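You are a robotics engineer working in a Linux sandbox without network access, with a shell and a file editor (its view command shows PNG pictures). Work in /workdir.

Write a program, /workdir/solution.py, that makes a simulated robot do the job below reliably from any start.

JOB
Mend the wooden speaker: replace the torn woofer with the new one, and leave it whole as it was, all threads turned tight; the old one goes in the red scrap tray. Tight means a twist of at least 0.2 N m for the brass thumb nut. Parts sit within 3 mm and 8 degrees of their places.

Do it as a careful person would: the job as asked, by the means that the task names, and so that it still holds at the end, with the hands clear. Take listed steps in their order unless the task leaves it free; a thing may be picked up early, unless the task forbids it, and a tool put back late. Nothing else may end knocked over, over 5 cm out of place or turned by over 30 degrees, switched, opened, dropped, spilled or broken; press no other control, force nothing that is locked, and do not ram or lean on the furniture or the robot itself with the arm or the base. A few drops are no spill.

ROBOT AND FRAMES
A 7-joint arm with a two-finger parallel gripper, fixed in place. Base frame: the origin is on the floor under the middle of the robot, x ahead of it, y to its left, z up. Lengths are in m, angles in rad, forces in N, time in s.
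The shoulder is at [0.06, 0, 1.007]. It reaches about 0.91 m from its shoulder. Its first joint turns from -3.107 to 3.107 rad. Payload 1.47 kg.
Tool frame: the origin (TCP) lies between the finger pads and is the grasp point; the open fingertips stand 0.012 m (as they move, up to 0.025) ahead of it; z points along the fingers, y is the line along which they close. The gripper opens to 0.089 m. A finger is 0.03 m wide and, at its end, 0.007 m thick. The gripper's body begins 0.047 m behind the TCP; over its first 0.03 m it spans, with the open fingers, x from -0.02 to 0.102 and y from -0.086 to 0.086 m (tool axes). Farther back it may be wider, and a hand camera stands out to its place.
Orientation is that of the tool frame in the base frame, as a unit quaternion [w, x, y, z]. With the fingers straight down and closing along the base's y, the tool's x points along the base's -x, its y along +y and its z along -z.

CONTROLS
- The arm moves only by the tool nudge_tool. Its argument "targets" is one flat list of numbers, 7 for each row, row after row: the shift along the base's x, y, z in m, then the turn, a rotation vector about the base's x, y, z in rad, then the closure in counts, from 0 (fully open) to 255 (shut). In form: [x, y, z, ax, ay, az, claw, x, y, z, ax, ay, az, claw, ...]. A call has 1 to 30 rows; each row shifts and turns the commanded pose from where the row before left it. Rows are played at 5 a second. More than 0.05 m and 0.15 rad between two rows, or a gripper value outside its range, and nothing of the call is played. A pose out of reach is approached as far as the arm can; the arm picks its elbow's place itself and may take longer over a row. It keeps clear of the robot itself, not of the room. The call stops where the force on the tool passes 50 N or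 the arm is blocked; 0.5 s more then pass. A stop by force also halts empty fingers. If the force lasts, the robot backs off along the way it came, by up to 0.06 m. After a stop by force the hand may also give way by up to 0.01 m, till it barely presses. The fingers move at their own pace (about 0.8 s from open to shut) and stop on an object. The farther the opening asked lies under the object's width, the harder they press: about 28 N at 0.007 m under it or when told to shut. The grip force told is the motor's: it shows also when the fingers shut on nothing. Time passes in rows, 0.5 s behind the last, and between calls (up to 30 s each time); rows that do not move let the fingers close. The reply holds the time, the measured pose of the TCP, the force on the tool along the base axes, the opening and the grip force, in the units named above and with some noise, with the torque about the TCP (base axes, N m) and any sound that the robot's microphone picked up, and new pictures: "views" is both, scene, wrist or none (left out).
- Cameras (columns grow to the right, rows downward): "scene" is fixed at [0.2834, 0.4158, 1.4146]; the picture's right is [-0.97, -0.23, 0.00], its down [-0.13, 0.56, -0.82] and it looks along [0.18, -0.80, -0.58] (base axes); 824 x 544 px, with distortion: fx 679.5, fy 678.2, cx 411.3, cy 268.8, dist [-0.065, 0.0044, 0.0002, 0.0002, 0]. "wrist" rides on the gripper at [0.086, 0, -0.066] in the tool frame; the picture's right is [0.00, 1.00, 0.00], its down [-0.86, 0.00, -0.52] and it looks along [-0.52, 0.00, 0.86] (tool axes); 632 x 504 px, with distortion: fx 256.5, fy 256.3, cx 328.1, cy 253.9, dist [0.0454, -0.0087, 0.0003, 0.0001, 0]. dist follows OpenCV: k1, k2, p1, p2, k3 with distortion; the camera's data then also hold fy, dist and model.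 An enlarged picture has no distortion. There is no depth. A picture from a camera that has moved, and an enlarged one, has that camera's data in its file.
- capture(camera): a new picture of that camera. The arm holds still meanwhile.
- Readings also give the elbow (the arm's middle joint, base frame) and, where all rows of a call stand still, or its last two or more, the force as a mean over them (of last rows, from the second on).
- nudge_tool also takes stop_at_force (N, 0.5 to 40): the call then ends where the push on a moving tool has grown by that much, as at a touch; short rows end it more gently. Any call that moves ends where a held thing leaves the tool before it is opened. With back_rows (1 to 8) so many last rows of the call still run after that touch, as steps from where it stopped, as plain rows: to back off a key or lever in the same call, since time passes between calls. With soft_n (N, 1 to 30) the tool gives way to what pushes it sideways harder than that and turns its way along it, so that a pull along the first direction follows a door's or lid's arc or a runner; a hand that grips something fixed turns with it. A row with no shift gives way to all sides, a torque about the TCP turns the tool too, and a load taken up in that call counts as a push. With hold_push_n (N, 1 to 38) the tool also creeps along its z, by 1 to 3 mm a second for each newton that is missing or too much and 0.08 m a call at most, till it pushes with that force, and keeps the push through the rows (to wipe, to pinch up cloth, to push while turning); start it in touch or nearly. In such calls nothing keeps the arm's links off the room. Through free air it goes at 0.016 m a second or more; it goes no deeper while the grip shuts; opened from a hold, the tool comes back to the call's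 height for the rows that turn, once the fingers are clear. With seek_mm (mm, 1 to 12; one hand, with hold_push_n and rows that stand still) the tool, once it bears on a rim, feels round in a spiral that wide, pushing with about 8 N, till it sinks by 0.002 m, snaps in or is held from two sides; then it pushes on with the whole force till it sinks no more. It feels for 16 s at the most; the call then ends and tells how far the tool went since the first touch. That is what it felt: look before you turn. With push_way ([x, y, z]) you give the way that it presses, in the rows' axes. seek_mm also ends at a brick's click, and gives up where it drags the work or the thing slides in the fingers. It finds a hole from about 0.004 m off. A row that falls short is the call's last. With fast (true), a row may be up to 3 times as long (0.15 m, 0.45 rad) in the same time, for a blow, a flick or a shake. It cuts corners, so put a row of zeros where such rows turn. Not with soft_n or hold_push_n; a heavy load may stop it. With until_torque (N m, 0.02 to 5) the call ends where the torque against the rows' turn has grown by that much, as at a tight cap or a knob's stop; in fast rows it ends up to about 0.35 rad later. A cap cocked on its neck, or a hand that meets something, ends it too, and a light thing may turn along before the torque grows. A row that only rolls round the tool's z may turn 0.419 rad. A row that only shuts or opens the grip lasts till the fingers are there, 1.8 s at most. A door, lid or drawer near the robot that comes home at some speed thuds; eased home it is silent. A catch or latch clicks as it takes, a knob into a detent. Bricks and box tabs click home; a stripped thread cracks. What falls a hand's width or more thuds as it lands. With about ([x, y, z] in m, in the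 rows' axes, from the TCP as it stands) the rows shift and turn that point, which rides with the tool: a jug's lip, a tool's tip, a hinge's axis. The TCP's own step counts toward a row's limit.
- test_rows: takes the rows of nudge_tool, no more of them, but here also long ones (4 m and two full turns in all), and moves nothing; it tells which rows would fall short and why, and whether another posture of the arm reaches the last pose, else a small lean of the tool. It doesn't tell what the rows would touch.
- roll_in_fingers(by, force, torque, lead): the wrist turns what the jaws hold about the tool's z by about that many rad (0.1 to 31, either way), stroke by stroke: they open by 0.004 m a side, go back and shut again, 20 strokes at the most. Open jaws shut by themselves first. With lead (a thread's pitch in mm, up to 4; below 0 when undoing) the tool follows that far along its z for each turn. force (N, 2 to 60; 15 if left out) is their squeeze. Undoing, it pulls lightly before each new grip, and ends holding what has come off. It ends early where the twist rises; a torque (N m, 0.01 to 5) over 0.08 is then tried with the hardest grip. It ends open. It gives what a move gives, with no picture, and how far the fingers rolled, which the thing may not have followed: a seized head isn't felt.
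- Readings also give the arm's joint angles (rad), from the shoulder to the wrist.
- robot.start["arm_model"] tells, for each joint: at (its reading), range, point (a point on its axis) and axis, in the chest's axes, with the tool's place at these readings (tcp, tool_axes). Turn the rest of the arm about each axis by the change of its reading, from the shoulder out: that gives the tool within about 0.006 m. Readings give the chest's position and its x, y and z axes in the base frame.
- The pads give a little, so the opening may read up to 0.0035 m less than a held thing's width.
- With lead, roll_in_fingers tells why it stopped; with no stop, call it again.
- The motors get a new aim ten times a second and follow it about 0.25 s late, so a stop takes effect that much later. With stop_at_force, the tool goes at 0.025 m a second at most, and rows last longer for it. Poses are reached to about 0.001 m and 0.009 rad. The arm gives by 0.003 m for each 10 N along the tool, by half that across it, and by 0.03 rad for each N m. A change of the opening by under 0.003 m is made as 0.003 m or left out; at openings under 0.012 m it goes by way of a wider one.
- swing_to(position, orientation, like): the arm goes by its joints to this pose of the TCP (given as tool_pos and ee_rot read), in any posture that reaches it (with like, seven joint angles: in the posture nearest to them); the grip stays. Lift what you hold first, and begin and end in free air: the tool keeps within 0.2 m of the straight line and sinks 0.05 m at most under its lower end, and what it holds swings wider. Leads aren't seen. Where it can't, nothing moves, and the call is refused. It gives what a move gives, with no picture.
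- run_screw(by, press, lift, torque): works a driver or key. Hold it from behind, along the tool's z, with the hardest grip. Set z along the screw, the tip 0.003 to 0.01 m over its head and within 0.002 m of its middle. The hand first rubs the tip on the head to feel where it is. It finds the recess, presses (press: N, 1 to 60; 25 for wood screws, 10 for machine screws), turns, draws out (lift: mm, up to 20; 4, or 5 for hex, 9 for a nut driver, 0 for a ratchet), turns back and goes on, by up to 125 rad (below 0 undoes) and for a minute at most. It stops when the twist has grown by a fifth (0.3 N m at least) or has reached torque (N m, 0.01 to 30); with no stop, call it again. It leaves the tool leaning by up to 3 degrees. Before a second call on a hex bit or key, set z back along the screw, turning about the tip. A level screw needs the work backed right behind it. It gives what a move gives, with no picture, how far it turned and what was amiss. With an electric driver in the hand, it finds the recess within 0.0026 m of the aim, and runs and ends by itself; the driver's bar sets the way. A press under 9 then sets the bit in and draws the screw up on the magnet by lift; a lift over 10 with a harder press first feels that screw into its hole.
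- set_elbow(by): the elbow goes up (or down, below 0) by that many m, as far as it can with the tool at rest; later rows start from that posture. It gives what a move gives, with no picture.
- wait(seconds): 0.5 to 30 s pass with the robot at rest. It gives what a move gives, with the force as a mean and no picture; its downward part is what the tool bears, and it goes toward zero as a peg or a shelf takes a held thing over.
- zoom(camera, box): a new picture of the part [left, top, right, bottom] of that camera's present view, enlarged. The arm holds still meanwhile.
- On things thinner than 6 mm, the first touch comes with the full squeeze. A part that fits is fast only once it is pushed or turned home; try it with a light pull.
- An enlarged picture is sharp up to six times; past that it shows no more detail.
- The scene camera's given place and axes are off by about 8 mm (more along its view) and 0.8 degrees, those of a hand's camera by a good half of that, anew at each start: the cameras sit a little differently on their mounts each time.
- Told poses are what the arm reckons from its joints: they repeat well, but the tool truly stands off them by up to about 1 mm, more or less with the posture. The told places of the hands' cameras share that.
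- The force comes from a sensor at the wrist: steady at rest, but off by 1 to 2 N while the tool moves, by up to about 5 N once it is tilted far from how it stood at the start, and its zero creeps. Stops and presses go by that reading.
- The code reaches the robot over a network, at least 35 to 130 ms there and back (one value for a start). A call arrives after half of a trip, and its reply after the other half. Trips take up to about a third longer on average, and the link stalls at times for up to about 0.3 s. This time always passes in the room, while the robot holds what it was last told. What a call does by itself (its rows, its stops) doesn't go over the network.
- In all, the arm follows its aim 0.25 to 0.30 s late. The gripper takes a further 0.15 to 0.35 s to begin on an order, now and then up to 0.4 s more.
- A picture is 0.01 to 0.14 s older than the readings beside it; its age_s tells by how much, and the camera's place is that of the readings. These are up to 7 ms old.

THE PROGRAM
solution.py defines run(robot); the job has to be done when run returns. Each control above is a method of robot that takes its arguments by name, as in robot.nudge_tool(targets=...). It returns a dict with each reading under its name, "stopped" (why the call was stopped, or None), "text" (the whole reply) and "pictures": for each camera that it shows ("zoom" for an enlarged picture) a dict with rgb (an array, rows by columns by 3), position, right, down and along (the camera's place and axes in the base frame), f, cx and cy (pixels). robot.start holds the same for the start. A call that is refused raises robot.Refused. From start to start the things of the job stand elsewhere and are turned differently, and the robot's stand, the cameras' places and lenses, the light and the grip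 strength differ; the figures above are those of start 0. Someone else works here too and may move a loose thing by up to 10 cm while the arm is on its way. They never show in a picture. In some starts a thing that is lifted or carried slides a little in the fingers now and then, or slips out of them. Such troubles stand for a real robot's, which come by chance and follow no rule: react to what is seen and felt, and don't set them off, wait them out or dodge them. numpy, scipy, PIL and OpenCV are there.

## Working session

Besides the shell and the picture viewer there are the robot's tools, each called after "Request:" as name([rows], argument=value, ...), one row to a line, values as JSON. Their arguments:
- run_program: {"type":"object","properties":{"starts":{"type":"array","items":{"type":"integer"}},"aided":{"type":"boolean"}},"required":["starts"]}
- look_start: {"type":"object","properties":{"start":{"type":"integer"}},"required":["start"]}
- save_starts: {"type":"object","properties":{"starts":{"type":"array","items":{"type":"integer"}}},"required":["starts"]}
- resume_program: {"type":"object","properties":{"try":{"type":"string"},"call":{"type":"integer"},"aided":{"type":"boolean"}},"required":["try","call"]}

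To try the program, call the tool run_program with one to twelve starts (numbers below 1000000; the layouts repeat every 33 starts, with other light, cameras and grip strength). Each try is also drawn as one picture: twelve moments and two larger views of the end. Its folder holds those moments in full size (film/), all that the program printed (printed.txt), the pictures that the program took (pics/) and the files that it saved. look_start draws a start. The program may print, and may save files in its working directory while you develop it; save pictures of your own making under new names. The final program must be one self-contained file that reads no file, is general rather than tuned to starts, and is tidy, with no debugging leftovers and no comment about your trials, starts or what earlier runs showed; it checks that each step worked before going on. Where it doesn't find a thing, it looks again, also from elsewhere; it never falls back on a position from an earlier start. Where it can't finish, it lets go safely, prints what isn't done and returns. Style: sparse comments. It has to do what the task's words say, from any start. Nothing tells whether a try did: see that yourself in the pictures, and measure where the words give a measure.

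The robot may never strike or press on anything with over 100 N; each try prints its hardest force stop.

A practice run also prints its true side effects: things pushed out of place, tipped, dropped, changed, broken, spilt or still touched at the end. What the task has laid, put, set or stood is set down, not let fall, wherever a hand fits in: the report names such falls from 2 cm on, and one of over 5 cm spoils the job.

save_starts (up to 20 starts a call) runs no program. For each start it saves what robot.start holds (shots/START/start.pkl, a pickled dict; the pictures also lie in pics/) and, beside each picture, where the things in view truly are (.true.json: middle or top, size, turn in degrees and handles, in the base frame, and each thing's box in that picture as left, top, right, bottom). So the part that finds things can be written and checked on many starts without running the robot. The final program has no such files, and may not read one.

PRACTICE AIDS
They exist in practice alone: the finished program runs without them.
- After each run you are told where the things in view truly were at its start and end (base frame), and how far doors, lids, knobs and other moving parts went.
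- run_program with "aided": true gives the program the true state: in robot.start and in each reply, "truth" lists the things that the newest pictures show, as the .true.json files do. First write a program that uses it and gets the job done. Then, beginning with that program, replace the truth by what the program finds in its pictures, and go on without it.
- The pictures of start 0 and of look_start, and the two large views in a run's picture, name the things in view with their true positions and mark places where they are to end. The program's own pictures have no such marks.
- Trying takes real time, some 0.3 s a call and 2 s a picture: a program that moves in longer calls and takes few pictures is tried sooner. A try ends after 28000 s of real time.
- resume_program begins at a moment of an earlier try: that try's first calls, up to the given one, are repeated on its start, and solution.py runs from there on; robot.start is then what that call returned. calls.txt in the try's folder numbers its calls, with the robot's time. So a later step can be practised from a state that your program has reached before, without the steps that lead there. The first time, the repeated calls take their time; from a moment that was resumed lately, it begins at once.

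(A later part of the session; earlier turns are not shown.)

```bash
cd /workdir && cat src/e_eye.py src/f_bench.py
```

```text
# ---------------------------------------------------------------- finding things

def colour_of(rgb):
    red, green, blue = np.moveaxis(np.asarray(rgb, float) + 4, -1, 0)
    deep_red = (red > 1.75 * green) & (red > 1.6 * blue) & (green < 1.4 * blue)
    glare = (green > 180) & (blue > 0.85 * red) | (green > 235)
    return {"deep red": deep_red,
            "red": glare | deep_red | (red > 1.25 * green) & (green < 1.08 * blue),
            "brass": glare | (green > 1.3 * blue) & (red > 0.95 * green),
            "black": glare | (red < 1.25 * green) & (green < 1.25 * blue)}


def best_of(found):
    return max([(None, 0.0), *found], key=lambda pose_and_score: pose_and_score[1])


class Eye:
    """The hand's camera: its place on the gripper, and what its pictures show."""

    def __init__(self, arm):
        self.arm = arm
        picture = arm.robot.start["pictures"]["wrist"]
        camera = frame(picture["position"])
        camera[:3, :3] = Rotation.from_matrix(
            np.stack([picture["right"], picture["down"], picture["along"]], 1)).as_matrix()
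        self.mount = inv(arm.tool) @ camera
        self.lens = View(picture, arm.tool, arm.opening, self.mount)

    def into(self, view, T=np.eye(4)):
        return inv(view.tool @ self.mount) @ T

    def look(self, points=None, margin=0.012):
        """A picture; enlarged round the given points if there are any."""
        arm, box = self.arm, None
        if points is not None:
            near = apply(self.into(arm), points)
            u = self.lens.pixels(near)
            u = u[(u[:, 0] > -999) & (near[:, 2] > 0.02)]
            if len(u):
                pad = margin * self.lens.focal[0] / np.median(near[:, 2])
                low, high = np.maximum(u.min(0) - pad, 0), np.minimum(u.max(0) + pad, self.lens.size)
                share = max(*(high - low) / self.lens.size, 0.2)
                if share < 0.75:
                    size = share * self.lens.size
                    corner = np.clip((low + high - size) / 2, 0, self.lens.size - size)
                    box = [int(v) for v in (*corner, *corner + size)]
        reply = arm.robot.zoom(camera="wrist", box=box) if box else arm.robot.capture(camera="wrist")
        keep(reply, arm, self.mount)  #dbg
        return View(next(iter(reply["pictures"].values())), arm.tool, arm.opening, self.mount)

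    def top_view(self, view, image, centre, span, cell):
        """The picture laid flat on the level of centre: grid points, values, and which are seen."""
        ticks = np.arange(-round(span / cell), round(span / cell) + 1) * cell
        grid = np.dstack([*np.meshgrid(ticks, ticks), np.zeros((len(ticks),) * 2)]) + centre
        u = view.pixels(apply(self.into(view), grid))
        return grid, view.sample(image, u), view.sample(view.clear, u) > 0

    def guesses(self, view, part, centre, span, count):
        """Likely places for the centre of a part's circles, at the height of centre."""
        radii = part.rings[1]
        distance = np.linalg.norm(apply(self.into(view), centre))
        cell = max(0.8 * distance / view.focal[0], min(radii[0] / 14, 2 * MM), span / 400)
        grid, tone, seen = self.top_view(view, view.tone, centre, span + radii[0], cell)
        edges = cv2.GaussianBlur(edge_field(tone, view.grain) * seen[..., None], (0, 0), 1.0)
        half = int(max(radii) / cell) + 2
        x, y = np.meshgrid(*[np.arange(-half, half + 1)] * 2)
        band = sum(np.maximum(0, 1 - abs(np.hypot(x, y) - r / cell)) for r in radii)
        angle = 2 * np.arctan2(y, x)
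        votes = sum(cv2.filter2D(edges[..., k], -1, band * wave(angle), borderType=cv2.BORDER_CONSTANT)
                    for k, wave in enumerate((np.cos, np.sin)))
        votes[np.linalg.norm(grid - centre, axis=2) > span] = 0
        peaks = (votes == ndimage.maximum_filter(votes, 7)) & (votes > 0)
        return grid[peaks][np.argsort(-votes[peaks])[:count]]

    def refine(self, views, shape, T, sigma, spans):
        """The pose near T that fits the pictures best; sigma: doubt in x, y, z and about them."""
        sights = [(view, shape, lambda x, C=self.into(view, T): C @ frame(x[:3], x[3:])) for view in views]
        x = fit(sights, np.zeros(6), np.maximum(sigma, 1e-6), spans)
        return T @ frame(x[:3], x[3:])

    def score(self, view, part, T):
        return float(view.match(part.shape, self.into(view, T)))

    def rating(self, views, part, T):
        """The score in several pictures; for a small part, less what it would score on the clutter beside it."""
        def best(shifts):
            shifts = frames(np.pad(shifts, ((0, 0), (0, 4))))
            return np.mean([view.match(part.shape, shifts @ self.into(view, T)).max() for view in views])

        near = best(np.mgrid[-5:6, -5:6].reshape(2, -1).T * 0.2 * MM)
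        return 1.5 * near - best(circle(0, 0, 0, 3 * MM, 32)[:, :2]) if part.small else near

    def colours(self, view, points):
        u = view.pixels(apply(self.into(view), points))
        x, y = np.clip(u + 0.5, 0, view.size - 1).astype(int).T
        return view.rgb[y, x]

    def has_colour(self, views, part, T):
        inside = join(*[circle(0, 0, z, 0.7 * part.size[0], 16) for z in np.linspace(0, part.size[2], 3)])
        colours = colour_of([self.colours(view, apply(T, inside[:, :3])) for view in views])
        return not part.colour or colours[part.colour].mean() > 0.4

    def changes(self, old, new, part):
        """Where a picture has the part's colour and differs from an earlier one from the same place."""
        lens = np.array([[new.focal[0], 0, new.centre[0]], [0, new.focal[1], new.centre[1]], [0, 0, 1]])
        step = self.into(new, old.tool @ self.mount)
        warp = lens @ (step[:3, :3] + np.outer(step[:3, 3], (0, 0, 1 / 0.3))) @ inv(lens)
        before = cv2.warpPerspective(old.tone, warp, new.size.tolist(), borderMode=cv2.BORDER_REPLICATE)
        before *= np.median((new.tone + 0.01) / (before + 0.01), (0, 1))
        square = np.ones((3, 3), np.uint8)
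        excess = np.maximum(cv2.erode(before, square) - new.tone, new.tone - cv2.dilate(before, square))
        return (excess.max(2) > 0.05) & colour_of(new.rgb).get(part.colour, True)

    def track(self, views, part, T, sizes, pivot=None):
        """The pose and score of a part that may have left T by shifts and turns of these sizes."""
        pivot = T if pivot is None else pivot
        random, shifts = np.random.default_rng(0), np.zeros((1, 6))
        pixels = MM * views[0].focal[0] / np.linalg.norm(self.into(views[0], T)[:3, 3])
        sparse = part.shape[::1 + len(part.shape) // 150]
        for spread, blur, kept in ((1, 0.8, 60), (0.3, 0.5, 30), (0.15, 0.3, 15), (0.08, 0.2, 1)):
            shifts = np.repeat(shifts, 3000 // len(shifts), 0)
            shifts += random.uniform(-spread, spread, shifts.shape) * sizes
            poses = pivot @ frames(shifts) @ inv(pivot) @ T
            order = np.argsort(-sum(view.match(sparse, self.into(view, poses), round(blur * pixels, 1))
                                    for view in views))
            shifts = shifts[order[:kept]]
        sigma = np.ravel(np.abs(np.reshape(sizes, (2, 3)) @ (inv(pivot) @ T)[:3, :3])) / 3
        spans = np.array([2, 1, 0.6] if part.repeat else [1, 0.5]) * MM
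        stayed, shifted = (self.refine(views, part.shape, P, sigma, spans) for P in (T, poses[order[0]]))
        scores = [np.mean([self.score(view, part, P) for view in views]) for P in (stayed, shifted)]
        return (shifted, scores[1]) if scores[1] > scores[0] + 0.04 else (stayed, scores[0])

    def scan(self, views, part, middles, random):
        """The pose and score of a part that lies anyhow, with its circles' centre near one of these points."""
        if part.colour:
            middles = middles[np.all([colour_of(self.colours(view, middles))[part.colour] for view in views], 0)]
        if not len(middles):
            return None, 0.0
        size, count = part.size[0], min(20 * len(middles), 150000)
        middles = random.choice(middles, count)
        tilts = abs(random.normal(0, 0.55, count)) * (random.random(count) < 0.7)
        if part.small:
            part = replace(part, shape=part.sides)
            tilts += random.choice([0, np.pi / 2, np.pi], count)
        turns = np.stack([random.uniform(0, 2 * np.pi, count), tilts, random.uniform(0, 2 * np.pi, count)], 1)
        poses = frames(np.hstack([middles, Rotation.from_euler("ZYZ", turns).as_rotvec()]))
        to_foot = frame(-part.middle())
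        sparse = placed(to_foot, part.shape[::1 + len(part.shape) // 50])
        pixels = views[0].focal[0] / np.linalg.norm(apply(self.into(views[0]), middles.mean(0)))
        reach = 1.5 * MM + 0.06 * size
        for kept in (3000, 1500, 600, 300, 150, 60, 30):
            scores = sum(view.nearness(sparse, self.into(view, poses), reach * pixels) for view in views)
            for view in views:
                seen = self.into(view, poses)
                facing = -(seen[:, :3, 2] * seen[:, :3, 3]).sum(1) / np.linalg.norm(seen[:, :3, 3], axis=1)
                scores *= 1 if part.small else np.clip(5 * facing - 1, 0, 1)
            best = poses[np.argsort(-scores)[:kept]]
            poses = np.repeat(best, 4 + 12000 // kept, 0)
            steps = random.normal(0, 0.7 * reach, (len(poses), 6)) / np.repeat((1, 0.6 * size), 3)
            steps[::4, 5] *= 10
            poses = np.concatenate([best, poses @ frames(steps)])
            reach *= 0.72
        sizes = np.array([1, 1, 1, 1 / size, 1 / size, bool(part.repeat) / size]) * (MM + 0.02 * size)
        others = best[0] @ np.array([frame(turn=(np.pi, 0, 0))] if part.small else
                                    [level(0, 0, 0, yaw) for yaw in np.arange(0.2, 6.1, 0.03)])
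        other = others[np.argmax(sum(view.match(part.shape, self.into(view, others @ to_foot), 1.0) for view in views))]
        found = [self.track(views, part, P @ to_foot, sizes, P)[0] for P in (best[0], other)]
        return best_of((T, self.rating(views, part, T)) for T in found if self.has_colour(views, part, T))

    def search(self, view, part, near, span, count=6, barred=lambda T: False):
        """The best pose, and its score, of a part standing level at the height of near."""
        middle = np.array(part.rings[0])
        yaws = np.arange(0, part.repeat, 0.03) if part.repeat else [0.0]
        centre = np.array([*near[:2], near[2] + middle[2]])
        best = None, 0.0
        for place in self.guesses(view, part, centre, span + middle[0], count):
            poses = np.array([level(*place, yaw) @ frame(-middle) for yaw in yaws])
            T = poses[np.argmax(view.match(part.shape, self.into(view, poses), 1.0))]
            if barred(T):
                continue
            size = min(part.size[0] / 4, 3 * MM)
            T = self.refine([view], part.shape, T, (4 * MM, 4 * MM, 2 * MM, 0, 0, 0.05 * bool(part.repeat)),
                            (size, size / 2, size / 3))
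            score = self.score(view, part, T)
            if score > best[1]:
                best = T, score
        return best

    def search_tray(self, view, tray, near, span):
        centre = np.array([*near[:2], TABLE + tray.rings[0][2]])
        grid, rgb, seen = self.top_view(view, view.rgb, centre, span + 0.12, 2 * MM)
        labels, count = ndimage.label(ndimage.binary_closing(colour_of(rgb)["deep red"] & seen, iterations=2))
        sizes = np.bincount(labels.ravel(), minlength=count + 1) * (2 * MM) ** 2
        poses = [] if tray.pose is None else [tray.pose]
        for label in np.flatnonzero(sizes[1:] > 0.008) + 1:
            middle, (a, b), angle = cv2.minAreaRect(grid[labels == label][:, :2].astype(np.float32))
            if abs(max(a, b) - 2 * tray.size[0]) < 0.03 and abs(min(a, b) - 2 * tray.size[1]) < 0.03:
                poses.append(level(*middle, TABLE, np.radians(angle + 90 * (b > a))))
        poses = [self.refine([view], tray.shape, T, (0.01, 0.01, 2 * MM, 0, 0, 0.1), (8 * MM, 4 * MM, 2 * MM))
                 for T in poses]
        return best_of((T, self.score(view, tray, T)) for T in poses)

    def calibrate(self, shape, sightings):
        """Finds the camera's true place on the hand, and a thing's pose, from several views of it."""
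        corners = np.array([(0.1 * a, 0.07 * b, 0.1) for a in SIDES for b in SIDES])
        seen = [apply(self.into(view, T), corners) for view, T in sightings]
        first = sightings[0][1]
        start = np.array([0] * 6 + [*first[:2, 3], TABLE, yaw_of(first)])
        sigma = np.array([0.01] * 3 + [0.015] * 3 + [0.03, 0.03, 0.2 * MM, 0.1])

        def pose(view):
            return lambda x: inv(view.tool @ self.mount @ frame(x[:3], x[3:6])) @ level(*x[6:])

        def misses(x):
            apart = [apply(pose(view)(x), corners) - points for (view, _), points in zip(sightings, seen)]
            return np.concatenate([np.ravel(apart) / MM, (x - start) / sigma])

        x = least_squares(misses, start, x_scale=sigma, loss="soft_l1").x
        log('calib0', x * 1000, np.abs(misses(x)[:-10]).max())  #dbg
        x = fit([(view, shape, pose(view)) for view, _ in sightings], x, sigma, np.array([2, 1, 0.7, 0.7]) * MM)
        log('calib1', x * 1000)  #dbg
        self.mount = self.mount @ frame(x[:3], x[3:6])
        return level(*x[6:])


# ---------------------------------------------------------------- room on the benches

CELL = 5 * MM
HAND_BODY = (-0.04, 0.13, 0.072)
GREEN_MAT = (-0.333, -0.13)
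MARGINS = (0.02, 0.012, 0.006)


def covers(T, points, back, front, side):
    local = apply(inv(level(*T[:3, 3], yaw_of(T))), points)
    return (local[..., 0] > back) & (local[..., 0] < front) & (abs(local[..., 1]) < side)


def footprint(part, T, points, margin):
    return covers(T, points, -part.size[0] - margin, part.size[0] + margin, part.size[1] + margin)


def hand_points(opening):
    """Points on the fingers, the gripper's body and the wrist, in the tool frame."""
    heights = (0.025, 0.019, 0.012, 0.004, -0.005, -0.015, -0.025, -0.035)
    thickness = np.interp(heights, (-0.035, -0.015, 0, 0.025), (0.034, 0.02, 0.011, 0.0075))
    return np.array([*[(x, side * (opening / 2 + y), z) for x in np.linspace(-0.015, 0.015, 5)
                       for z, outer in zip(heights, thickness) for y in (0, outer) for side in SIDES],
                     *product(np.linspace(-0.024, 0.102, 8), np.linspace(-0.06, 0.06, 8), [-0.047]),
                     *join(*[circle(0, 0, z, 0.042, 12) for z in np.linspace(-0.07, -0.29, 10)])[:, :3],
                     *product((-0.07, 0), np.linspace(-0.13, 0.13, 9), (-0.2, -0.23, -0.26, -0.29))])


def room(points, things):
    """How far points are from the bench and from these things, up to 0.03; below 0 inside them."""
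    least = np.minimum(points[..., 2] - TABLE, 0.03)
    for thing in things:
        low, high = apply(thing.pose, (0, 0, thing.size[2] / 2)) + np.outer((-1, 1), [0.03 + np.hypot(*thing.size[:2])])
        near = np.all([(points[..., k] > low[k]) & (points[..., k] < high[k]) for k in range(3)], 0)
        least[near] = np.minimum(least[near], distance(thing.body, apply(inv(thing.pose), points[near])))
    return least


def spread(image):
    """By how much the values differ round each cell."""
    square = np.ones((3, 3), np.uint8)
    return (cv2.dilate(image, square) - cv2.erode(image, square)).max(2)


def looks_bare(tone, clear, wood):
    """The cells that have the bench's colour, or lie in light or shade with no edge between."""
    hue = -np.diff(tone)
    off = np.minimum(*[np.linalg.norm(hue - known, axis=2) for known in (wood, wood + GREEN_MAT)])
    plain = clear & (off < 0.07) & (tone.max(2) < np.log(250))
    smooth = ndimage.binary_opening(clear & (off < 0.25) & (spread(tone) < 0.17) & (spread(hue) < 0.07), iterations=2)
    return plain | ndimage.binary_propagation(ndimage.binary_erosion(plain & smooth, iterations=3), mask=smooth)


def hull(cells, shape):
    inside = np.zeros(shape, np.uint8)
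    if len(cells):
        cv2.fillConvexPoly(inside, cv2.convexHull(cells[:, ::-1].astype(np.int32)), 1)
    return inside > 0


class Bench:
    """A map of the bare bench top, and of how high the rest may stand."""

    def __init__(self, eye, views, cabinet, tray, things):
        self.eye, self.cabinet, self.things = eye, cabinet, things
        tones, seen = [], []
        for view in views:
            self.grid, rgb, clear = eye.top_view(view, cv2.GaussianBlur(view.rgb, (0, 0), 1.2),
                                                 np.array([*SHOULDER[:2], TABLE]), 0.95, CELL)
            tones.append(np.log(rgb + np.float32(4)))
            seen.append(clear)
        tones, seen = np.array(tones), np.array(seen)
        around = footprint(tray, tray.pose, self.grid, 0.05) & ~footprint(tray, tray.pose, self.grid, 0.015)
        wood = np.median(-np.diff(tones[seen & around]), 0)
        bares = np.array([looks_bare(tone, clear, wood) for tone, clear in zip(tones, seen)])
        labels, _ = ndimage.label(ndimage.binary_opening(bares.sum(0) > 0.45 * seen.sum(0), iterations=2))
        self.bare = (labels > 0) & (np.bincount(labels.ravel())[labels] * CELL ** 2 > 0.008)
        cells = np.argwhere(self.bare)
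        self.top = hull(cells, self.bare.shape)
        self.brink = np.exp(-ndimage.distance_transform_edt(self.top) * CELL / 0.07)

        behind = hull(np.vstack([cells, 4 * cells - 3 * (len(self.bare) // 2)]), self.bare.shape)
        clutter = ndimage.binary_opening(behind & ~self.bare & seen.any(0), iterations=2) & ~self.occupied(None, 0.04)
        self.heights = clutter * ndimage.maximum_filter(self.carve(clutter, views, bares & self.bare), 7)

    def carve(self, solid, views, bares):
        """How high things may stand: no higher than where a picture shows bare bench behind them."""
        heights = np.zeros(solid.shape)
        for z in np.arange(0.01, 0.29, 0.01):
            heights[solid] = z + 0.02
            for view, bare in zip(views, bares):
                camera = (view.tool @ self.eye.mount)[:3, 3]
                beyond = camera + (self.grid - camera) * (camera[2] - TABLE) / (camera[2] - TABLE - z)
                solid = solid & ~bare[self.cells(beyond)]
        return heights

    def cells(self, points):
        index = np.round((points[..., :2] - self.grid[0, 0, :2]) / CELL).astype(int)
        return tuple(np.moveaxis(np.clip(index, 0, len(self.grid) - 1), -1, 0)[::-1])

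    def occupied(self, without, margin):
        return np.any([footprint(thing, thing.pose, self.grid, margin) for thing in self.besides(without)], 0)

    def relief(self, without):
        """Heights with each thing taken as a block."""
        heights = self.heights.copy()
        for thing in self.besides(without):
            here = footprint(thing, thing.pose, self.grid, 0.005)
            heights[here] = np.maximum(heights[here], thing.size[2])
        return heights

    def besides(self, part):
        return [thing for thing in self.things if thing is not part]

    def terrain(self, points, without):
        """The height of the known things' surfaces at these places."""
        columns = points[..., None, :] * (1, 1, 0) + np.outer(TABLE + np.arange(0, 0.14, 0.005), (0, 0, 1))
        return (columns[..., 2] * (room(columns, self.besides(without)) < 2 * MM)).max(-1)

    def clash(self, tools, opening, things):
        """For each tool pose: about how many mm the hand is too near these things, plus a price for unknown ones."""
        local = hand_points(opening)
        points = np.float32(local @ np.swapaxes(tools[:, :3, :3], 1, 2) + tools[:, None, :3, 3])
        short = np.where(local[:, 2] > -0.04, MM, 7 * MM) - room(points, things)
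        unknown = TABLE + self.heights[self.cells(points)] > np.maximum(points[..., 2], TABLE + MM)
        return np.logaddexp(0, short.max(1) / MM) + 2 * unknown.any(1) + 10 * unknown.mean(1)

    def bar(self, part, T):
        self.bare &= ~footprint(part, T, self.grid, 0.02)

    def crowding(self, tool, part):
        """The area under the gripper's body on which something may stand too high."""
        high = TABLE + self.relief(part) > tool[2, 3] + 0.043
        return (covers(tool, self.grid, *HAND_BODY) & high).sum() * CELL ** 2

    def reserved(self, without, margin):
        return np.any([footprint(thing, thing.spot, self.grid, margin) for thing in self.besides(without)
                       if thing.spot is not None] + [np.zeros_like(self.bare)], 0)

    def find_spot(self, part, grip, near, margin, heed_plans=True):
        """A pose for a part on bare bench, with room for the hand, and a way to it clear of the bench's edge."""
        busy = ~self.bare | self.occupied(part, 0.012) | self.reserved(part, 0.012) & heed_plans
        high = self.relief(part) > grip[2, 3] + 0.043
        half, spots = len(self.grid) // 2, []
        patch = self.grid[half - 45:half + 46, half - 45:half + 46] - self.grid[half, half]
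        for yaw in np.arange(0, 2 * np.pi, np.pi / 18):
            T = level(0, 0, 0, yaw)
            base = footprint(part, T, patch, margin) | covers(T @ grip, patch, -0.018 - margin, 0.018 + margin,
                                                              part.opening / 2 + 0.012 + margin)
            blocked = sum(cv2.filter2D(np.float32(area), -1, np.float32(kernel))
                          for area, kernel in ((busy, base), (high, covers(T @ grip, patch, *HAND_BODY))))
            places = self.grid[(blocked < 0.5) & (radius(self.grid) < 0.69) & (abs(bearing(self.grid)) < SWEEP_LIMIT)]
            spots.append(frames(np.hstack([places, 0 * places])) @ T)
        spots = np.concatenate(spots)
        spots = spots[workable(spots @ grip, 0.1)]
        if not len(spots):
            return None
        roll, way = roll_of(spots @ grip), spots[:, :3, 3] - near[:3, 3]
        brink = np.mean([self.brink[self.cells(near[:3, 3] + share * way)] for share in (0.15, 0.3, 0.6, 1, 1)], 0)
        cost = (np.linalg.norm(way[:, :2], axis=1) + (2.0 if part.small else 0.5) * brink
                + 0.03 * abs(roll - roll_of(near)) + 0.5 * tilt_of(grip) ** 2 * abs(roll))
        best = np.argsort(cost)[np.unique(np.geomspace(1, len(cost), 10000).astype(int)) - 1]
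        clash = self.clash(raised(spots[best] @ grip, 5 * MM), part.opening, self.besides(part))
        cost = cost[best] + clash * (30 if part.small and tilt_of(grip) > 0.5 else 0.3)
        return spots[best[np.argmin(cost)]] if cost.min() < 10 else None

    def hidden(self, points, tool):
        """Which points lie behind the cabinet for the camera."""
        camera, cabinet = (tool @ self.eye.mount)[:3, 3], self.cabinet
        share = (TABLE + 0.08 - points[..., 2:]) / (camera[2] - points[..., 2:])
        behind = [footprint(cabinet, cabinet.pose, points + k * share * (camera - points), 0) for k in (0.5, 1)]
        return (share[..., 0] > 0) & (behind[0] | behind[1])

    def chances(self, part, comparisons):
        """For each cell, how likely it is that a lost part lies there, going by what has changed in pictures."""
        points = np.dstack([self.grid[..., :2], self.terrain(self.grid, part) + part.size[2] / 2])
        hits, looks = 0.15, 0.5
        for old, poses, new in comparisons:
            u = new.pixels(apply(self.eye.into(new), points))
            seen = (new.sample(new.clear & old.clear, u) > 0) & ~self.hidden(points, new.tool)
            for thing, then in zip(self.things, poses):
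                if thing is not part and np.linalg.norm((then - thing.pose)[:3, 3]) > 5 * MM:
                    for T in (then, thing.pose):
                        seen &= ~footprint(thing, T, self.grid, 0.005 + 0.6 * thing.size[2])
            changed = new.sample(cv2.blur(np.float32(self.eye.changes(old, new, part)), (3, 3)), u) * seen
            patches = ndimage.maximum_filter(ndimage.uniform_filter(changed, round(2 * part.size[1] / CELL)), 3)
            hits, looks = hits + np.minimum(1, 2.5 * patches) * seen, looks + seen
        return hits / looks * (self.top | self.occupied(part, 0)) * (radius(self.grid) < 0.97)

    def taken(self, part, points):
        """Which points lie in round things of the part's size, that must not be taken for it."""
        twins = [apply(other.pose, (0, 0, other.size[2] - 0.008)) for other in self.besides(part)
                 if other.has_knob() and (part.small or other.size == part.size)]
        if part.small:
            twins += [apply(self.cabinet.pose, (*at, 0.086)) for at in SOCKETS]
        reach = 0.009 if part.small else 0.05
        return sum((np.linalg.norm(points - twin, axis=-1) < reach for twin in twins), np.zeros(points.shape[:-1])) > 0

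    def resting_places(self, part, place, span, random):
        """Random points round a place at which a part's middle could be."""
        points = random.uniform((-span, -span, 0.003), (span, span, 0.16), (600000, 3)) + (*place[:2], TABLE)
        if not part.small:
            points[::4, 2] = TABLE + part.middle()[2]
            return points[(room(points, self.besides(part)) > -0.016) & ~self.taken(part, points)]
        free = room(points, self.besides(part))
        on_clutter = points[:, 2] < TABLE + self.heights[self.cells(points)] + 0.01
        return points[((free < 0.0155) | on_clutter) & (free > -2 * MM) & ~self.taken(part, points)]
```

```bash
cd /workdir && sed -n 1,420p src/g_job.py
```

```text
# ---------------------------------------------------------------- the job

FOUND = 0.42
SEEN = 0.27
ROLL_STEP = 0.415
ROLL_STOP = 2.85
THREAD_TURNS = 6.3
TWIST = 0.32
SLACK = 0.01
GIVE = 0.8 * MM             # how far the arm may yield to each newton


class Job:
    def __init__(self, robot):
        self.arm = Arm(robot)
        self.eye = Eye(self.arm)
        self.cabinet, self.tray = cabinet_part(), tray_part()
        self.torn, self.woofer = woofer_part("torn woofer"), woofer_part("new woofer")
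        self.ring, self.guard = ring_part(), guard_part()
        self.nuts = [nut_part(side) for side in SIDES]
        self.caps = [cap_part("red", -1), cap_part("black", 1)]
        self.fitted = [self.torn, self.ring, *self.nuts, *self.caps, self.guard]
        self.things = [self.cabinet, self.tray, self.woofer, *self.fitted]
        self.bench = None
        self.held = self.hold = self.astray = None
        self.width = self.opening = 0.0
        self.memories, self.tried, self.decoys = [], [], []
        self.random = np.random.default_rng(0)

    def steps(self):
        # Both nuts go on before either is tightened, or the ring tips up and jams.
        return [(self.survey, self.cabinet),
                *[(self.take_off, part) for part in (self.guard, *self.caps, *self.nuts, self.ring)],
                (self.scrap, self.torn),
                *[(self.put_on, part) for part in (self.woofer, self.ring, *self.nuts)],
                *[(self.tighten, nut) for nut in (self.nuts[1], *self.nuts)],
                *[(self.put_on, part) for part in (*self.caps, self.guard)]]

    def attempt(self, step, part):
        for tries in range(8):
            try:
                if tries:
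                    self.recover(part, tries > 2)
                return step(part)
            except Retry as trouble:
                log('RETRY', trouble, brief(self.arm))  #dbg
                print(f"{trouble}; trying again")
        raise Unfinished("one step went wrong time after time")

    def recover(self, part, move):
        safe = self.holding() and part not in self.fitted and not self.astray
        self.astray = None if safe or part is self.cabinet else self.held or self.astray or part
        self.empty_hand()
        if self.bench:
            self.locate(self.cabinet)
        if self.astray:
            self.retrieve(self.astray, move)
        self.astray = None

    def empty_hand(self):
        part = self.held
        if self.holding() and part not in self.fitted:
            self.arm.rise(part.mesh + 0.01, 4 * MM, stop_at_force=12)
            self.lay_aside(part)
        elif part:
            self.let_go()

    def withdraw(self):
        for _ in range(2):
            try:
                self.empty_hand()
            except (Retry, Unfinished):
                pass
        if self.held:
            self.lower(moved_to(self.arm.tool, (*self.arm.tool[:2, 3], TABLE + self.held.grip[2])), 4)
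            self.let_go()
        self.arm.rise(max(0.0, TABLE + 0.26 - self.arm.height), 0.04)

    # ------------------------------------------------------------ getting about

    def cruise(self):
        """A height of the TCP at which the hand and what it holds pass over the speaker."""
        tallest = 0.14 if self.guard in self.fitted else self.cabinet.size[2]
        if self.astray:
            tallest += 1.2 * self.astray.size[0]
        if not self.held:
            return TABLE + tallest + 0.047
        return TABLE + tallest + self.held.grip[2] + (0.012 if self.held.small else 0.02)

    def go(self, T):
        if not self.arm.travel(T, self.cruise(), 0.02 if self.held else 0.038):
            raise Retry("the hand was stopped on its way")

    def lower(self, T, force):
        """Straight down until the hand bears on something; tells how far above T that was."""
        arm, near, aim = self.arm, raised(T, 5 * MM), raised(T, -4 * MM - force * GIVE)
        if arm.height < near[2, 3] + MM or arm.move(near, 3 * MM, stop_at_force=force):
            if arm.move(aim, 1.5 * MM, stop_at_force=force):
                arm.rise(arm.height - aim[2, 3])
        log('lower', force, (arm.tool[:3, 3] - T[:3, 3]) * 1000, brief(arm))  #dbg
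        return arm.height - T[2, 3]

    def viewpoint(self, place, size, yaw=None):
        T = hand((*place[:2], self.cruise()), bearing(place) if yaw is None else yaw)
        T = T @ frame((0.45 * min(size, 0.12) - 0.055, 0, 0))
        if workable(T, 0):
            return T
        if radius(place) < 0.5:
            return hand(polar(max(radius(place), 0.33), bearing(place), self.cruise()), bearing(place))
        return within_reach(hand(polar(radius(place) - 0.12, bearing(place), self.cruise() + 0.03),
                                 bearing(place), 0.6))

    def look_at(self, part, margin=0.015):
        return self.eye.look(apply(part.pose, part.shape[:, :3]), margin)

    def look_round(self, place, size):
        """Three pictures of a place, from different sides."""
        tools = [within_reach(self.viewpoint(place, size, bearing(place) + turn) @ frame((x, y, 0)))
                 for turn in (0, 1.4, -1.4, 2.5, -2.5) for x, y in ((-0.01, 0.08), (-0.01, -0.08), (0.06, 0), (0, 0))]
        views = []
        for T in sorted(tools, key=lambda T: bool(self.bench.hidden(place, T))):
            far = all(gap(T @ self.eye.mount, view.tool @ self.eye.mount) > 0.05 for view in views)
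            if len(views) < 3 and far and radius(T[:3, 3]) > 0.31:
                self.go(T)
                self.arm.rest()
                views.append(self.eye.look(circle(*place, size, 12)[:, :3], 0.4 * size))
        return views

    def remember(self, view):
        """Keeps a picture, and where things stood in it, to compare with later."""
        self.memories.append((view, [thing.pose for thing in self.things]))

    def revisit(self, view):
        self.arm.set_claw(view.opening)
        self.go(view.tool)
        self.arm.settle(view.tool, MM)
        return self.eye.look()

    # ------------------------------------------------------------ the cabinet

    def seat(self, part):
        return self.cabinet.pose @ part.seat

    def place_cabinet(self, T):
        self.cabinet.pose = level(*T[:2, 3], TABLE, yaw_of(T))
        for part in self.fitted:
            part.pose = self.seat(part) @ part.off

    def set_on_cabinet(self, part, T):
        part.pose, part.off = T, inv(self.seat(part)) @ T
        if part not in self.fitted:
            self.fitted.append(part)

    def bore(self):
        filled = self.torn in self.fitted or self.woofer in self.fitted
        return circle(BORE, 0, 0.0843, 0.04, 60) if filled else circle(BORE, 0, 0.082, 0.0468, 60)

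    def speaker(self):
        """The cabinet with what is on it, as one thing to look for."""
        shapes = [self.cabinet.shape]
        if self.ring in self.fitted:
            shapes += [circle(BORE, 0, 0.098, r, 70) for r in self.ring.rings[1]]
        else:
            shapes.append(self.bore())
        if self.guard in self.fitted:
            shapes.append(circle(0, 0, 0.14, 0.011, 36))
        return replace(self.cabinet, shape=join(*shapes))

    def marks(self):
        """The sharp edges by which the cabinet's place is measured."""
        shapes = [circle(*TWEETER, 0.026, 48), circle(*TWEETER, 0.0123, 20), self.bore()]
        shapes += [circle(a * 0.107, b * 0.072, 0.092, 0.0032, 10) for a in SIDES for b in SIDES
                   if self.guard not in self.fitted]
        for nut in self.nuts:
            x, y, z = nut.seat[:3, 3]
            bare = join(rod((x, y, z + 0.002), (x, y, 0.111), 8, 0.003), circle(x, y, 0.113, 0.002, 10))
            shapes.append(placed(nut.seat @ nut.off, nut.shape) if nut in self.fitted else bare)
        return join(*shapes)

    def measure_cabinet(self, view, T):
        return self.eye.refine([view], self.marks(), T, (MM, MM, 0.3 * MM, 0, 0, 0.01), np.array([1.5, 0.8, 0.6]) * MM)

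    # ------------------------------------------------------------ finding

    def sweep(self, bearings, reach=0.43):
        views = []
        for angle in sorted(set(np.clip(bearings, -SWEEP_LIMIT, SWEEP_LIMIT)),
                            reverse=bool(bearing(self.arm.tool[:3, 3]) > np.mean(bearings))):
            self.go(hand(polar(reach, angle, TABLE + 0.34), angle, 0.72))
            views.append(self.eye.look())
        return views

    def search(self, view, part, near, span):
        """A part's best pose and score on the bench, away from the things that it could be taken for."""
        if part is self.tray:
            return self.eye.search_tray(view, part, near, span)
        if part is self.cabinet:
            return self.eye.search(view, self.speaker(), near, span)
        others = [other for other in self.things if other is not part and other.pose is not None
                  and (other is self.cabinet or other.size == part.size)]
        return self.eye.search(view, part, near, span, count=6 if part.repeat else 20, barred=lambda T: any(
            footprint(other, other.pose, T[:3, 3], 0) for other in others))

    def spot_in(self, views, part, errors=(0,)):
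        T, score = best_of(self.search(view, part, polar(0.6, bearing(view.tool[:3, 3]), TABLE + dz), 0.45)
                           for view in views for dz in errors)
        log('spot_in', part.name, pp(T), round(score, 2))  #dbg
        return level(*T[:2, 3], TABLE, yaw_of(T)) if score > FOUND else None

    def survey(self, cabinet):
        arm, scene = self.arm, self.arm.robot.start["pictures"]["scene"]
        eye, way = np.array(scene["position"]), np.array(scene["along"])
        middle, here = bearing(eye + way * (TABLE - eye[2]) / way[2]), bearing(arm.tool[:3, 3])
        arm.rise(max(0.0, TABLE + 0.3 - arm.height))
        arm.swing(hand(polar(0.43, here, TABLE + 0.34), here, 0.72))
        views, missing, measured = [], "the speaker", False
        for offsets, reach in (((-1, -0.5, 0, 0.5, 1), 0.43), ((-1.45, -0.25, 0.75, 1.45), 0.38),
                               ((-2, -0.75, 0.25, 1.25, 2), 0.5)):
            views += self.sweep(middle + np.array(offsets), reach)
            if not measured:
                cabinet.pose = self.spot_in(views, cabinet, np.arange(-2, 3) * 5 * MM)
                measured = cabinet.pose is not None and self.calibrate()
            if not measured:
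                continue
            for view in views:
                view.mask(self.eye.mount)
            self.tray.pose, self.woofer.pose = self.spot_in(views, self.tray), self.spot_in(views, self.woofer)
            if self.tray.pose is None or self.woofer.pose is None:
                missing = "the scrap tray" if self.tray.pose is None else "the new woofer"
                continue
            self.bench = Bench(self.eye, views, cabinet, self.tray, self.things)
            if any(self.plan_spots(margin) for margin in (MARGINS[:1] if len(views) <= 5 else MARGINS)):
                for view in views:
                    self.remember(view)
                return
            missing = "room to lay the parts aside"
        raise Unfinished(missing + " was not found")

    def calibrate(self):
        speaker, sightings = self.speaker(), []
        for k, roll in enumerate((-0.8, -2.3, 2.3, 0.8)):
            place = speaker.pose[:3, 3]
            T = hand((*place[:2], TABLE + 0.215), bearing(place) - roll) @ frame((0, 0.035 * (-1) ** k, 0))
            self.go(within_reach(T))
            self.arm.rest()
            view = self.look_at(speaker, 0.02)
            T, score = best_of(self.eye.search(view, speaker, place + (0, 0, dz), 0.13)
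                               for dz in np.arange(-4, 5) * 4 * MM)
            log('calib view', pp(T), round(score, 2), self.arm.joints)  #dbg
            if score > FOUND:
                T = self.eye.refine([view], speaker.shape, T, [5 * MM] * 3 + [0.01] * 3, np.array([3, 2, 1]) * MM)
                speaker.pose = level(*T[:2, 3], TABLE, yaw_of(T))
                sightings = [(v, P) for v, P in sightings if gap(P, T) < 0.04] + [(view, T)]
        if len(sightings) < 3:
            return False
        shape = join(self.marks(), placed(self.guard.seat, self.guard.shape),
                     *[circle(BORE, 0, 0.098, r, 70) for r in self.ring.rings[1]])
        self.place_cabinet(self.eye.calibrate(shape, sightings))
        for view, _ in sightings:  #dbg
            log('residual', diff(self.cabinet.pose, self.measure_cabinet(view, self.cabinet.pose)))  #dbg
        return True

    def locate(self, part, yaw=None):
        """Looks closely at a thing that stands on the bench, and hunts for it if it has gone."""
        for misses in range(8):
            self.go(self.viewpoint(part.pose[:3, 3], part.size[0], yaw))
            self.arm.rest()
            view, old = self.look_at(part, 0.02), part.pose
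            T, score = self.search(view, part, (*old[:2, 3], TABLE), 0.025)
            log('locate', part.name, pp(T), round(score, 2), diff(old, T), truth(part, T))  #dbg
            if score < (SEEN if part.small else FOUND):
                if part.width:
                    raise Retry(f"the {part.name} is not where it was")
                self.hunt(part, misses)
                continue
            T = level(*T[:2, 3], TABLE, yaw_of(T))
            if part is self.cabinet:
                T = self.measure_cabinet(view, T)
                log('   cabinet', diff(old, T))  #dbg
                if apart(part, old, T) > MM:
                    self.place_cabinet(T)
            else:
                part.pose = part.least_turned(T, old)
            if gap(old, T) < (3 * MM if part is self.cabinet else 0.012):
                if not self.astray:
                    self.remember(self.eye.look())
                return
        raise Unfinished(f"the {part.name} was not found")

    def hunt(self, part, round_):
        """Searches the bench round the place where a thing was last seen, from several sides."""
        place = part.pose[:3, 3]
        for out, side in ((0, 0), (0, 0.14), (0, -0.14), (-0.14, 0), (0.14, 0))[round_ % 3:]:
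            r, angle = radius(place) + out, bearing(place) + side / radius(place)
            self.go(within_reach(hand(polar(max(r - 0.14, 0.32), angle, TABLE + 0.2 + part.size[0]), angle, 0.45)))
            self.arm.rest()
            T, score = self.search(self.eye.look(), part, polar(r, angle, TABLE), 0.17)
            log('hunt', part.name, pp(T), round(score, 2), truth(part, T))  #dbg
            if score > FOUND:
                part.pose = level(*T[:2, 3], TABLE, yaw_of(T))
                if part is self.cabinet:
                    self.place_cabinet(T)
                return
        raise Unfinished(f"the {part.name} was not found")

    # ------------------------------------------------------------ room for the parts

    def plan_spots(self, margin):
        """Sets room aside for each part that will have to stand on the bench."""
        parts = [self.guard, self.ring, self.woofer, *self.nuts, *self.caps]
        for part in parts:
            part.spot = None
        for part in parts:
            grip = self.choose_grip(part)[0] if part is self.woofer else self.seat_grip(part)
            if part is not self.woofer or grip is not None and tilt_of(grip) > 0.01:
                part.spot = self.bench.find_spot(part, grip, self.seat(part) @ grip, margin)
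                log('spot', part.name, pp(part.spot), margin)  #dbg
                if part.spot is None:
                    return False
        return True

    def free_spot(self, part, grip, near):
        spots = (self.bench.find_spot(part, grip, near, margin, heed) for heed in (True, False) for margin in MARGINS)
        return next((spot for spot in spots if spot is not None), None)

    def lay_aside(self, part):
        """Puts the held part on a free spot, as nearly upright as the hand can turn it; tells whether it stands."""
        grips = [inv(self.hold)]
        stands = not part.small or (tilt_of(grips[0]) < 0.5 and self.hold[2, 2] < 0
                                   and self.hold[0, 2] > LEANS[0]
                                   and apply(grips[0], hand_points(self.width))[:, 2].min() > -MM)
        if not stands:
            under, price = part.landings(np.array(grips))
            grips = [hand(-under[k, 0], 0, LEANS[k]) for k in np.argsort(price[:, 0])]
        for grip in grips:
            spot = self.free_spot(part, grip, self.seat(part) @ grip if stands else self.arm.tool)
            if spot is not None:
                break
        else:
            raise Unfinished(f"there is no room to put the {part.name} down")
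        log('aside', part.name, pp(spot), pp(spot @ grip), round(float(roll_of(spot @ grip)), 2), stands)  #dbg
        try:
            self.set_down(spot, None if stands else grip)
        except Retry:
            if self.holding():
                self.bench.bar(part, spot)
            raise
        part.spot = None
        return stands

    # ------------------------------------------------------------ gripping

    def seat_grip(self, part):
        for grip in part.grips():
            if workable(self.seat(part) @ grip, part.mesh + 0.02):
                return grip
        raise Unfinished(f"the place of the {part.name} is out of reach")

    def choose_grip(self, part, goals=(), lift=0.03):
        """A grip, the pose to take the part in and the goal for it, with the most room for the hand."""
        seated = part in self.fitted
        options, least = [], None
        for rank, grip in enumerate(part.grips()):
            if least is not None and tilt_of(grip) > least + 0.01:
                break
            for goal in [T for T in goals if workable(T @ grip, lift)] if goals else [None]:
                for turned, pose in enumerate([part.pose] if seated else part.alike(part.pose)):
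                    if workable(pose @ grip, 0.03 + part.mesh * seated):
                        least = tilt_of(grip)
                        ends = [T @ grip for T in (pose, goal) if T is not None]
                        cost = 0.1 * rank + 0.05 * abs(roll_of(ends[0]) - roll_of(ends[-1]))
                        cost += 0.15 * part.repeat * turned + 2000 * sum(self.bench.crowding(T, part) for T in ends)
                        options.append((cost, grip, pose, goal))
        return min(options, key=lambda option: option[0])[1:] if options else (None, None, None)

    def holding(self):
        return bool(self.held) and (-3 if self.held.small else -5) < (self.arm.opening - self.width) / MM < 4

    def grasp(self, part, grip):
        arm = self.arm
        arm.set_claw(part.opening)
        self.go(raised(part.pose @ grip, 0.03))
        arm.settle(raised(part.pose @ grip, 0.03), 0.8 * MM)
        view = self.look_at(part)
        T, score = self.eye.track([view], part, part.pose, (5 * MM, 5 * MM, 0.3 * MM, 0, 0, 0.05 * bool(part.repeat)))
        log('last look', part.name, diff(part.pose, T), round(score, 2), truth(part, T))  #dbg
        if score < SEEN or gap(T, part.pose) > 4 * MM:
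            raise Retry(f"the {part.name} is not where it was")
        if part not in self.fitted:
            part.pose = moved_to(T, (*T[:2, 3], part.pose[2, 3]))
        arm.settle(raised(part.pose @ grip, 0.03), 0.8 * MM)
        self.close_on(part, part.pose @ grip, part.width)

    def close_on(self, part, tool, width):
        arm, start = self.arm, self.arm.tool
        self.width, self.opening = width, arm.opening
        if arm.move(tool, 4 * MM, stop_at_force=5):
            arm.settle(tool, 0.6 * MM)
        elif not arm.is_at(tool, 1.5 * MM, 0.03):
            arm.move(start, 0.01)
            raise Retry(f"the fingers met something over the {part.name}")
        arm.grip(0)
        self.held, self.hold = part, inv(arm.tool) @ part.pose
        log('grasp', part.name, diff(tool, arm.tool), round(tilt_of(tool), 2), brief(arm))  #dbg
        if not self.holding():
            raise Retry(f"the fingers missed the {part.name}")
        if part not in self.fitted:
            centre = (0, 0, part.size[2] / 2) if part.small else part.grip
            self.hold = frame((0, -apply(self.hold, centre)[1], 0)) @ self.hold

    def lift(self, height):
        arm, part = self.arm, self.held
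        freed = arm.rise(min(height, 0.012), 2 * MM) and self.holding()
        log('lift', brief(arm))  #dbg
        if freed and part in self.fitted:
            self.fitted.remove(part)
        if not (freed and (height < 0.014 or arm.rise(height - 0.012, 6 * MM)) and self.holding()):
            raise Retry(f"the {part.name} did not come along")
```

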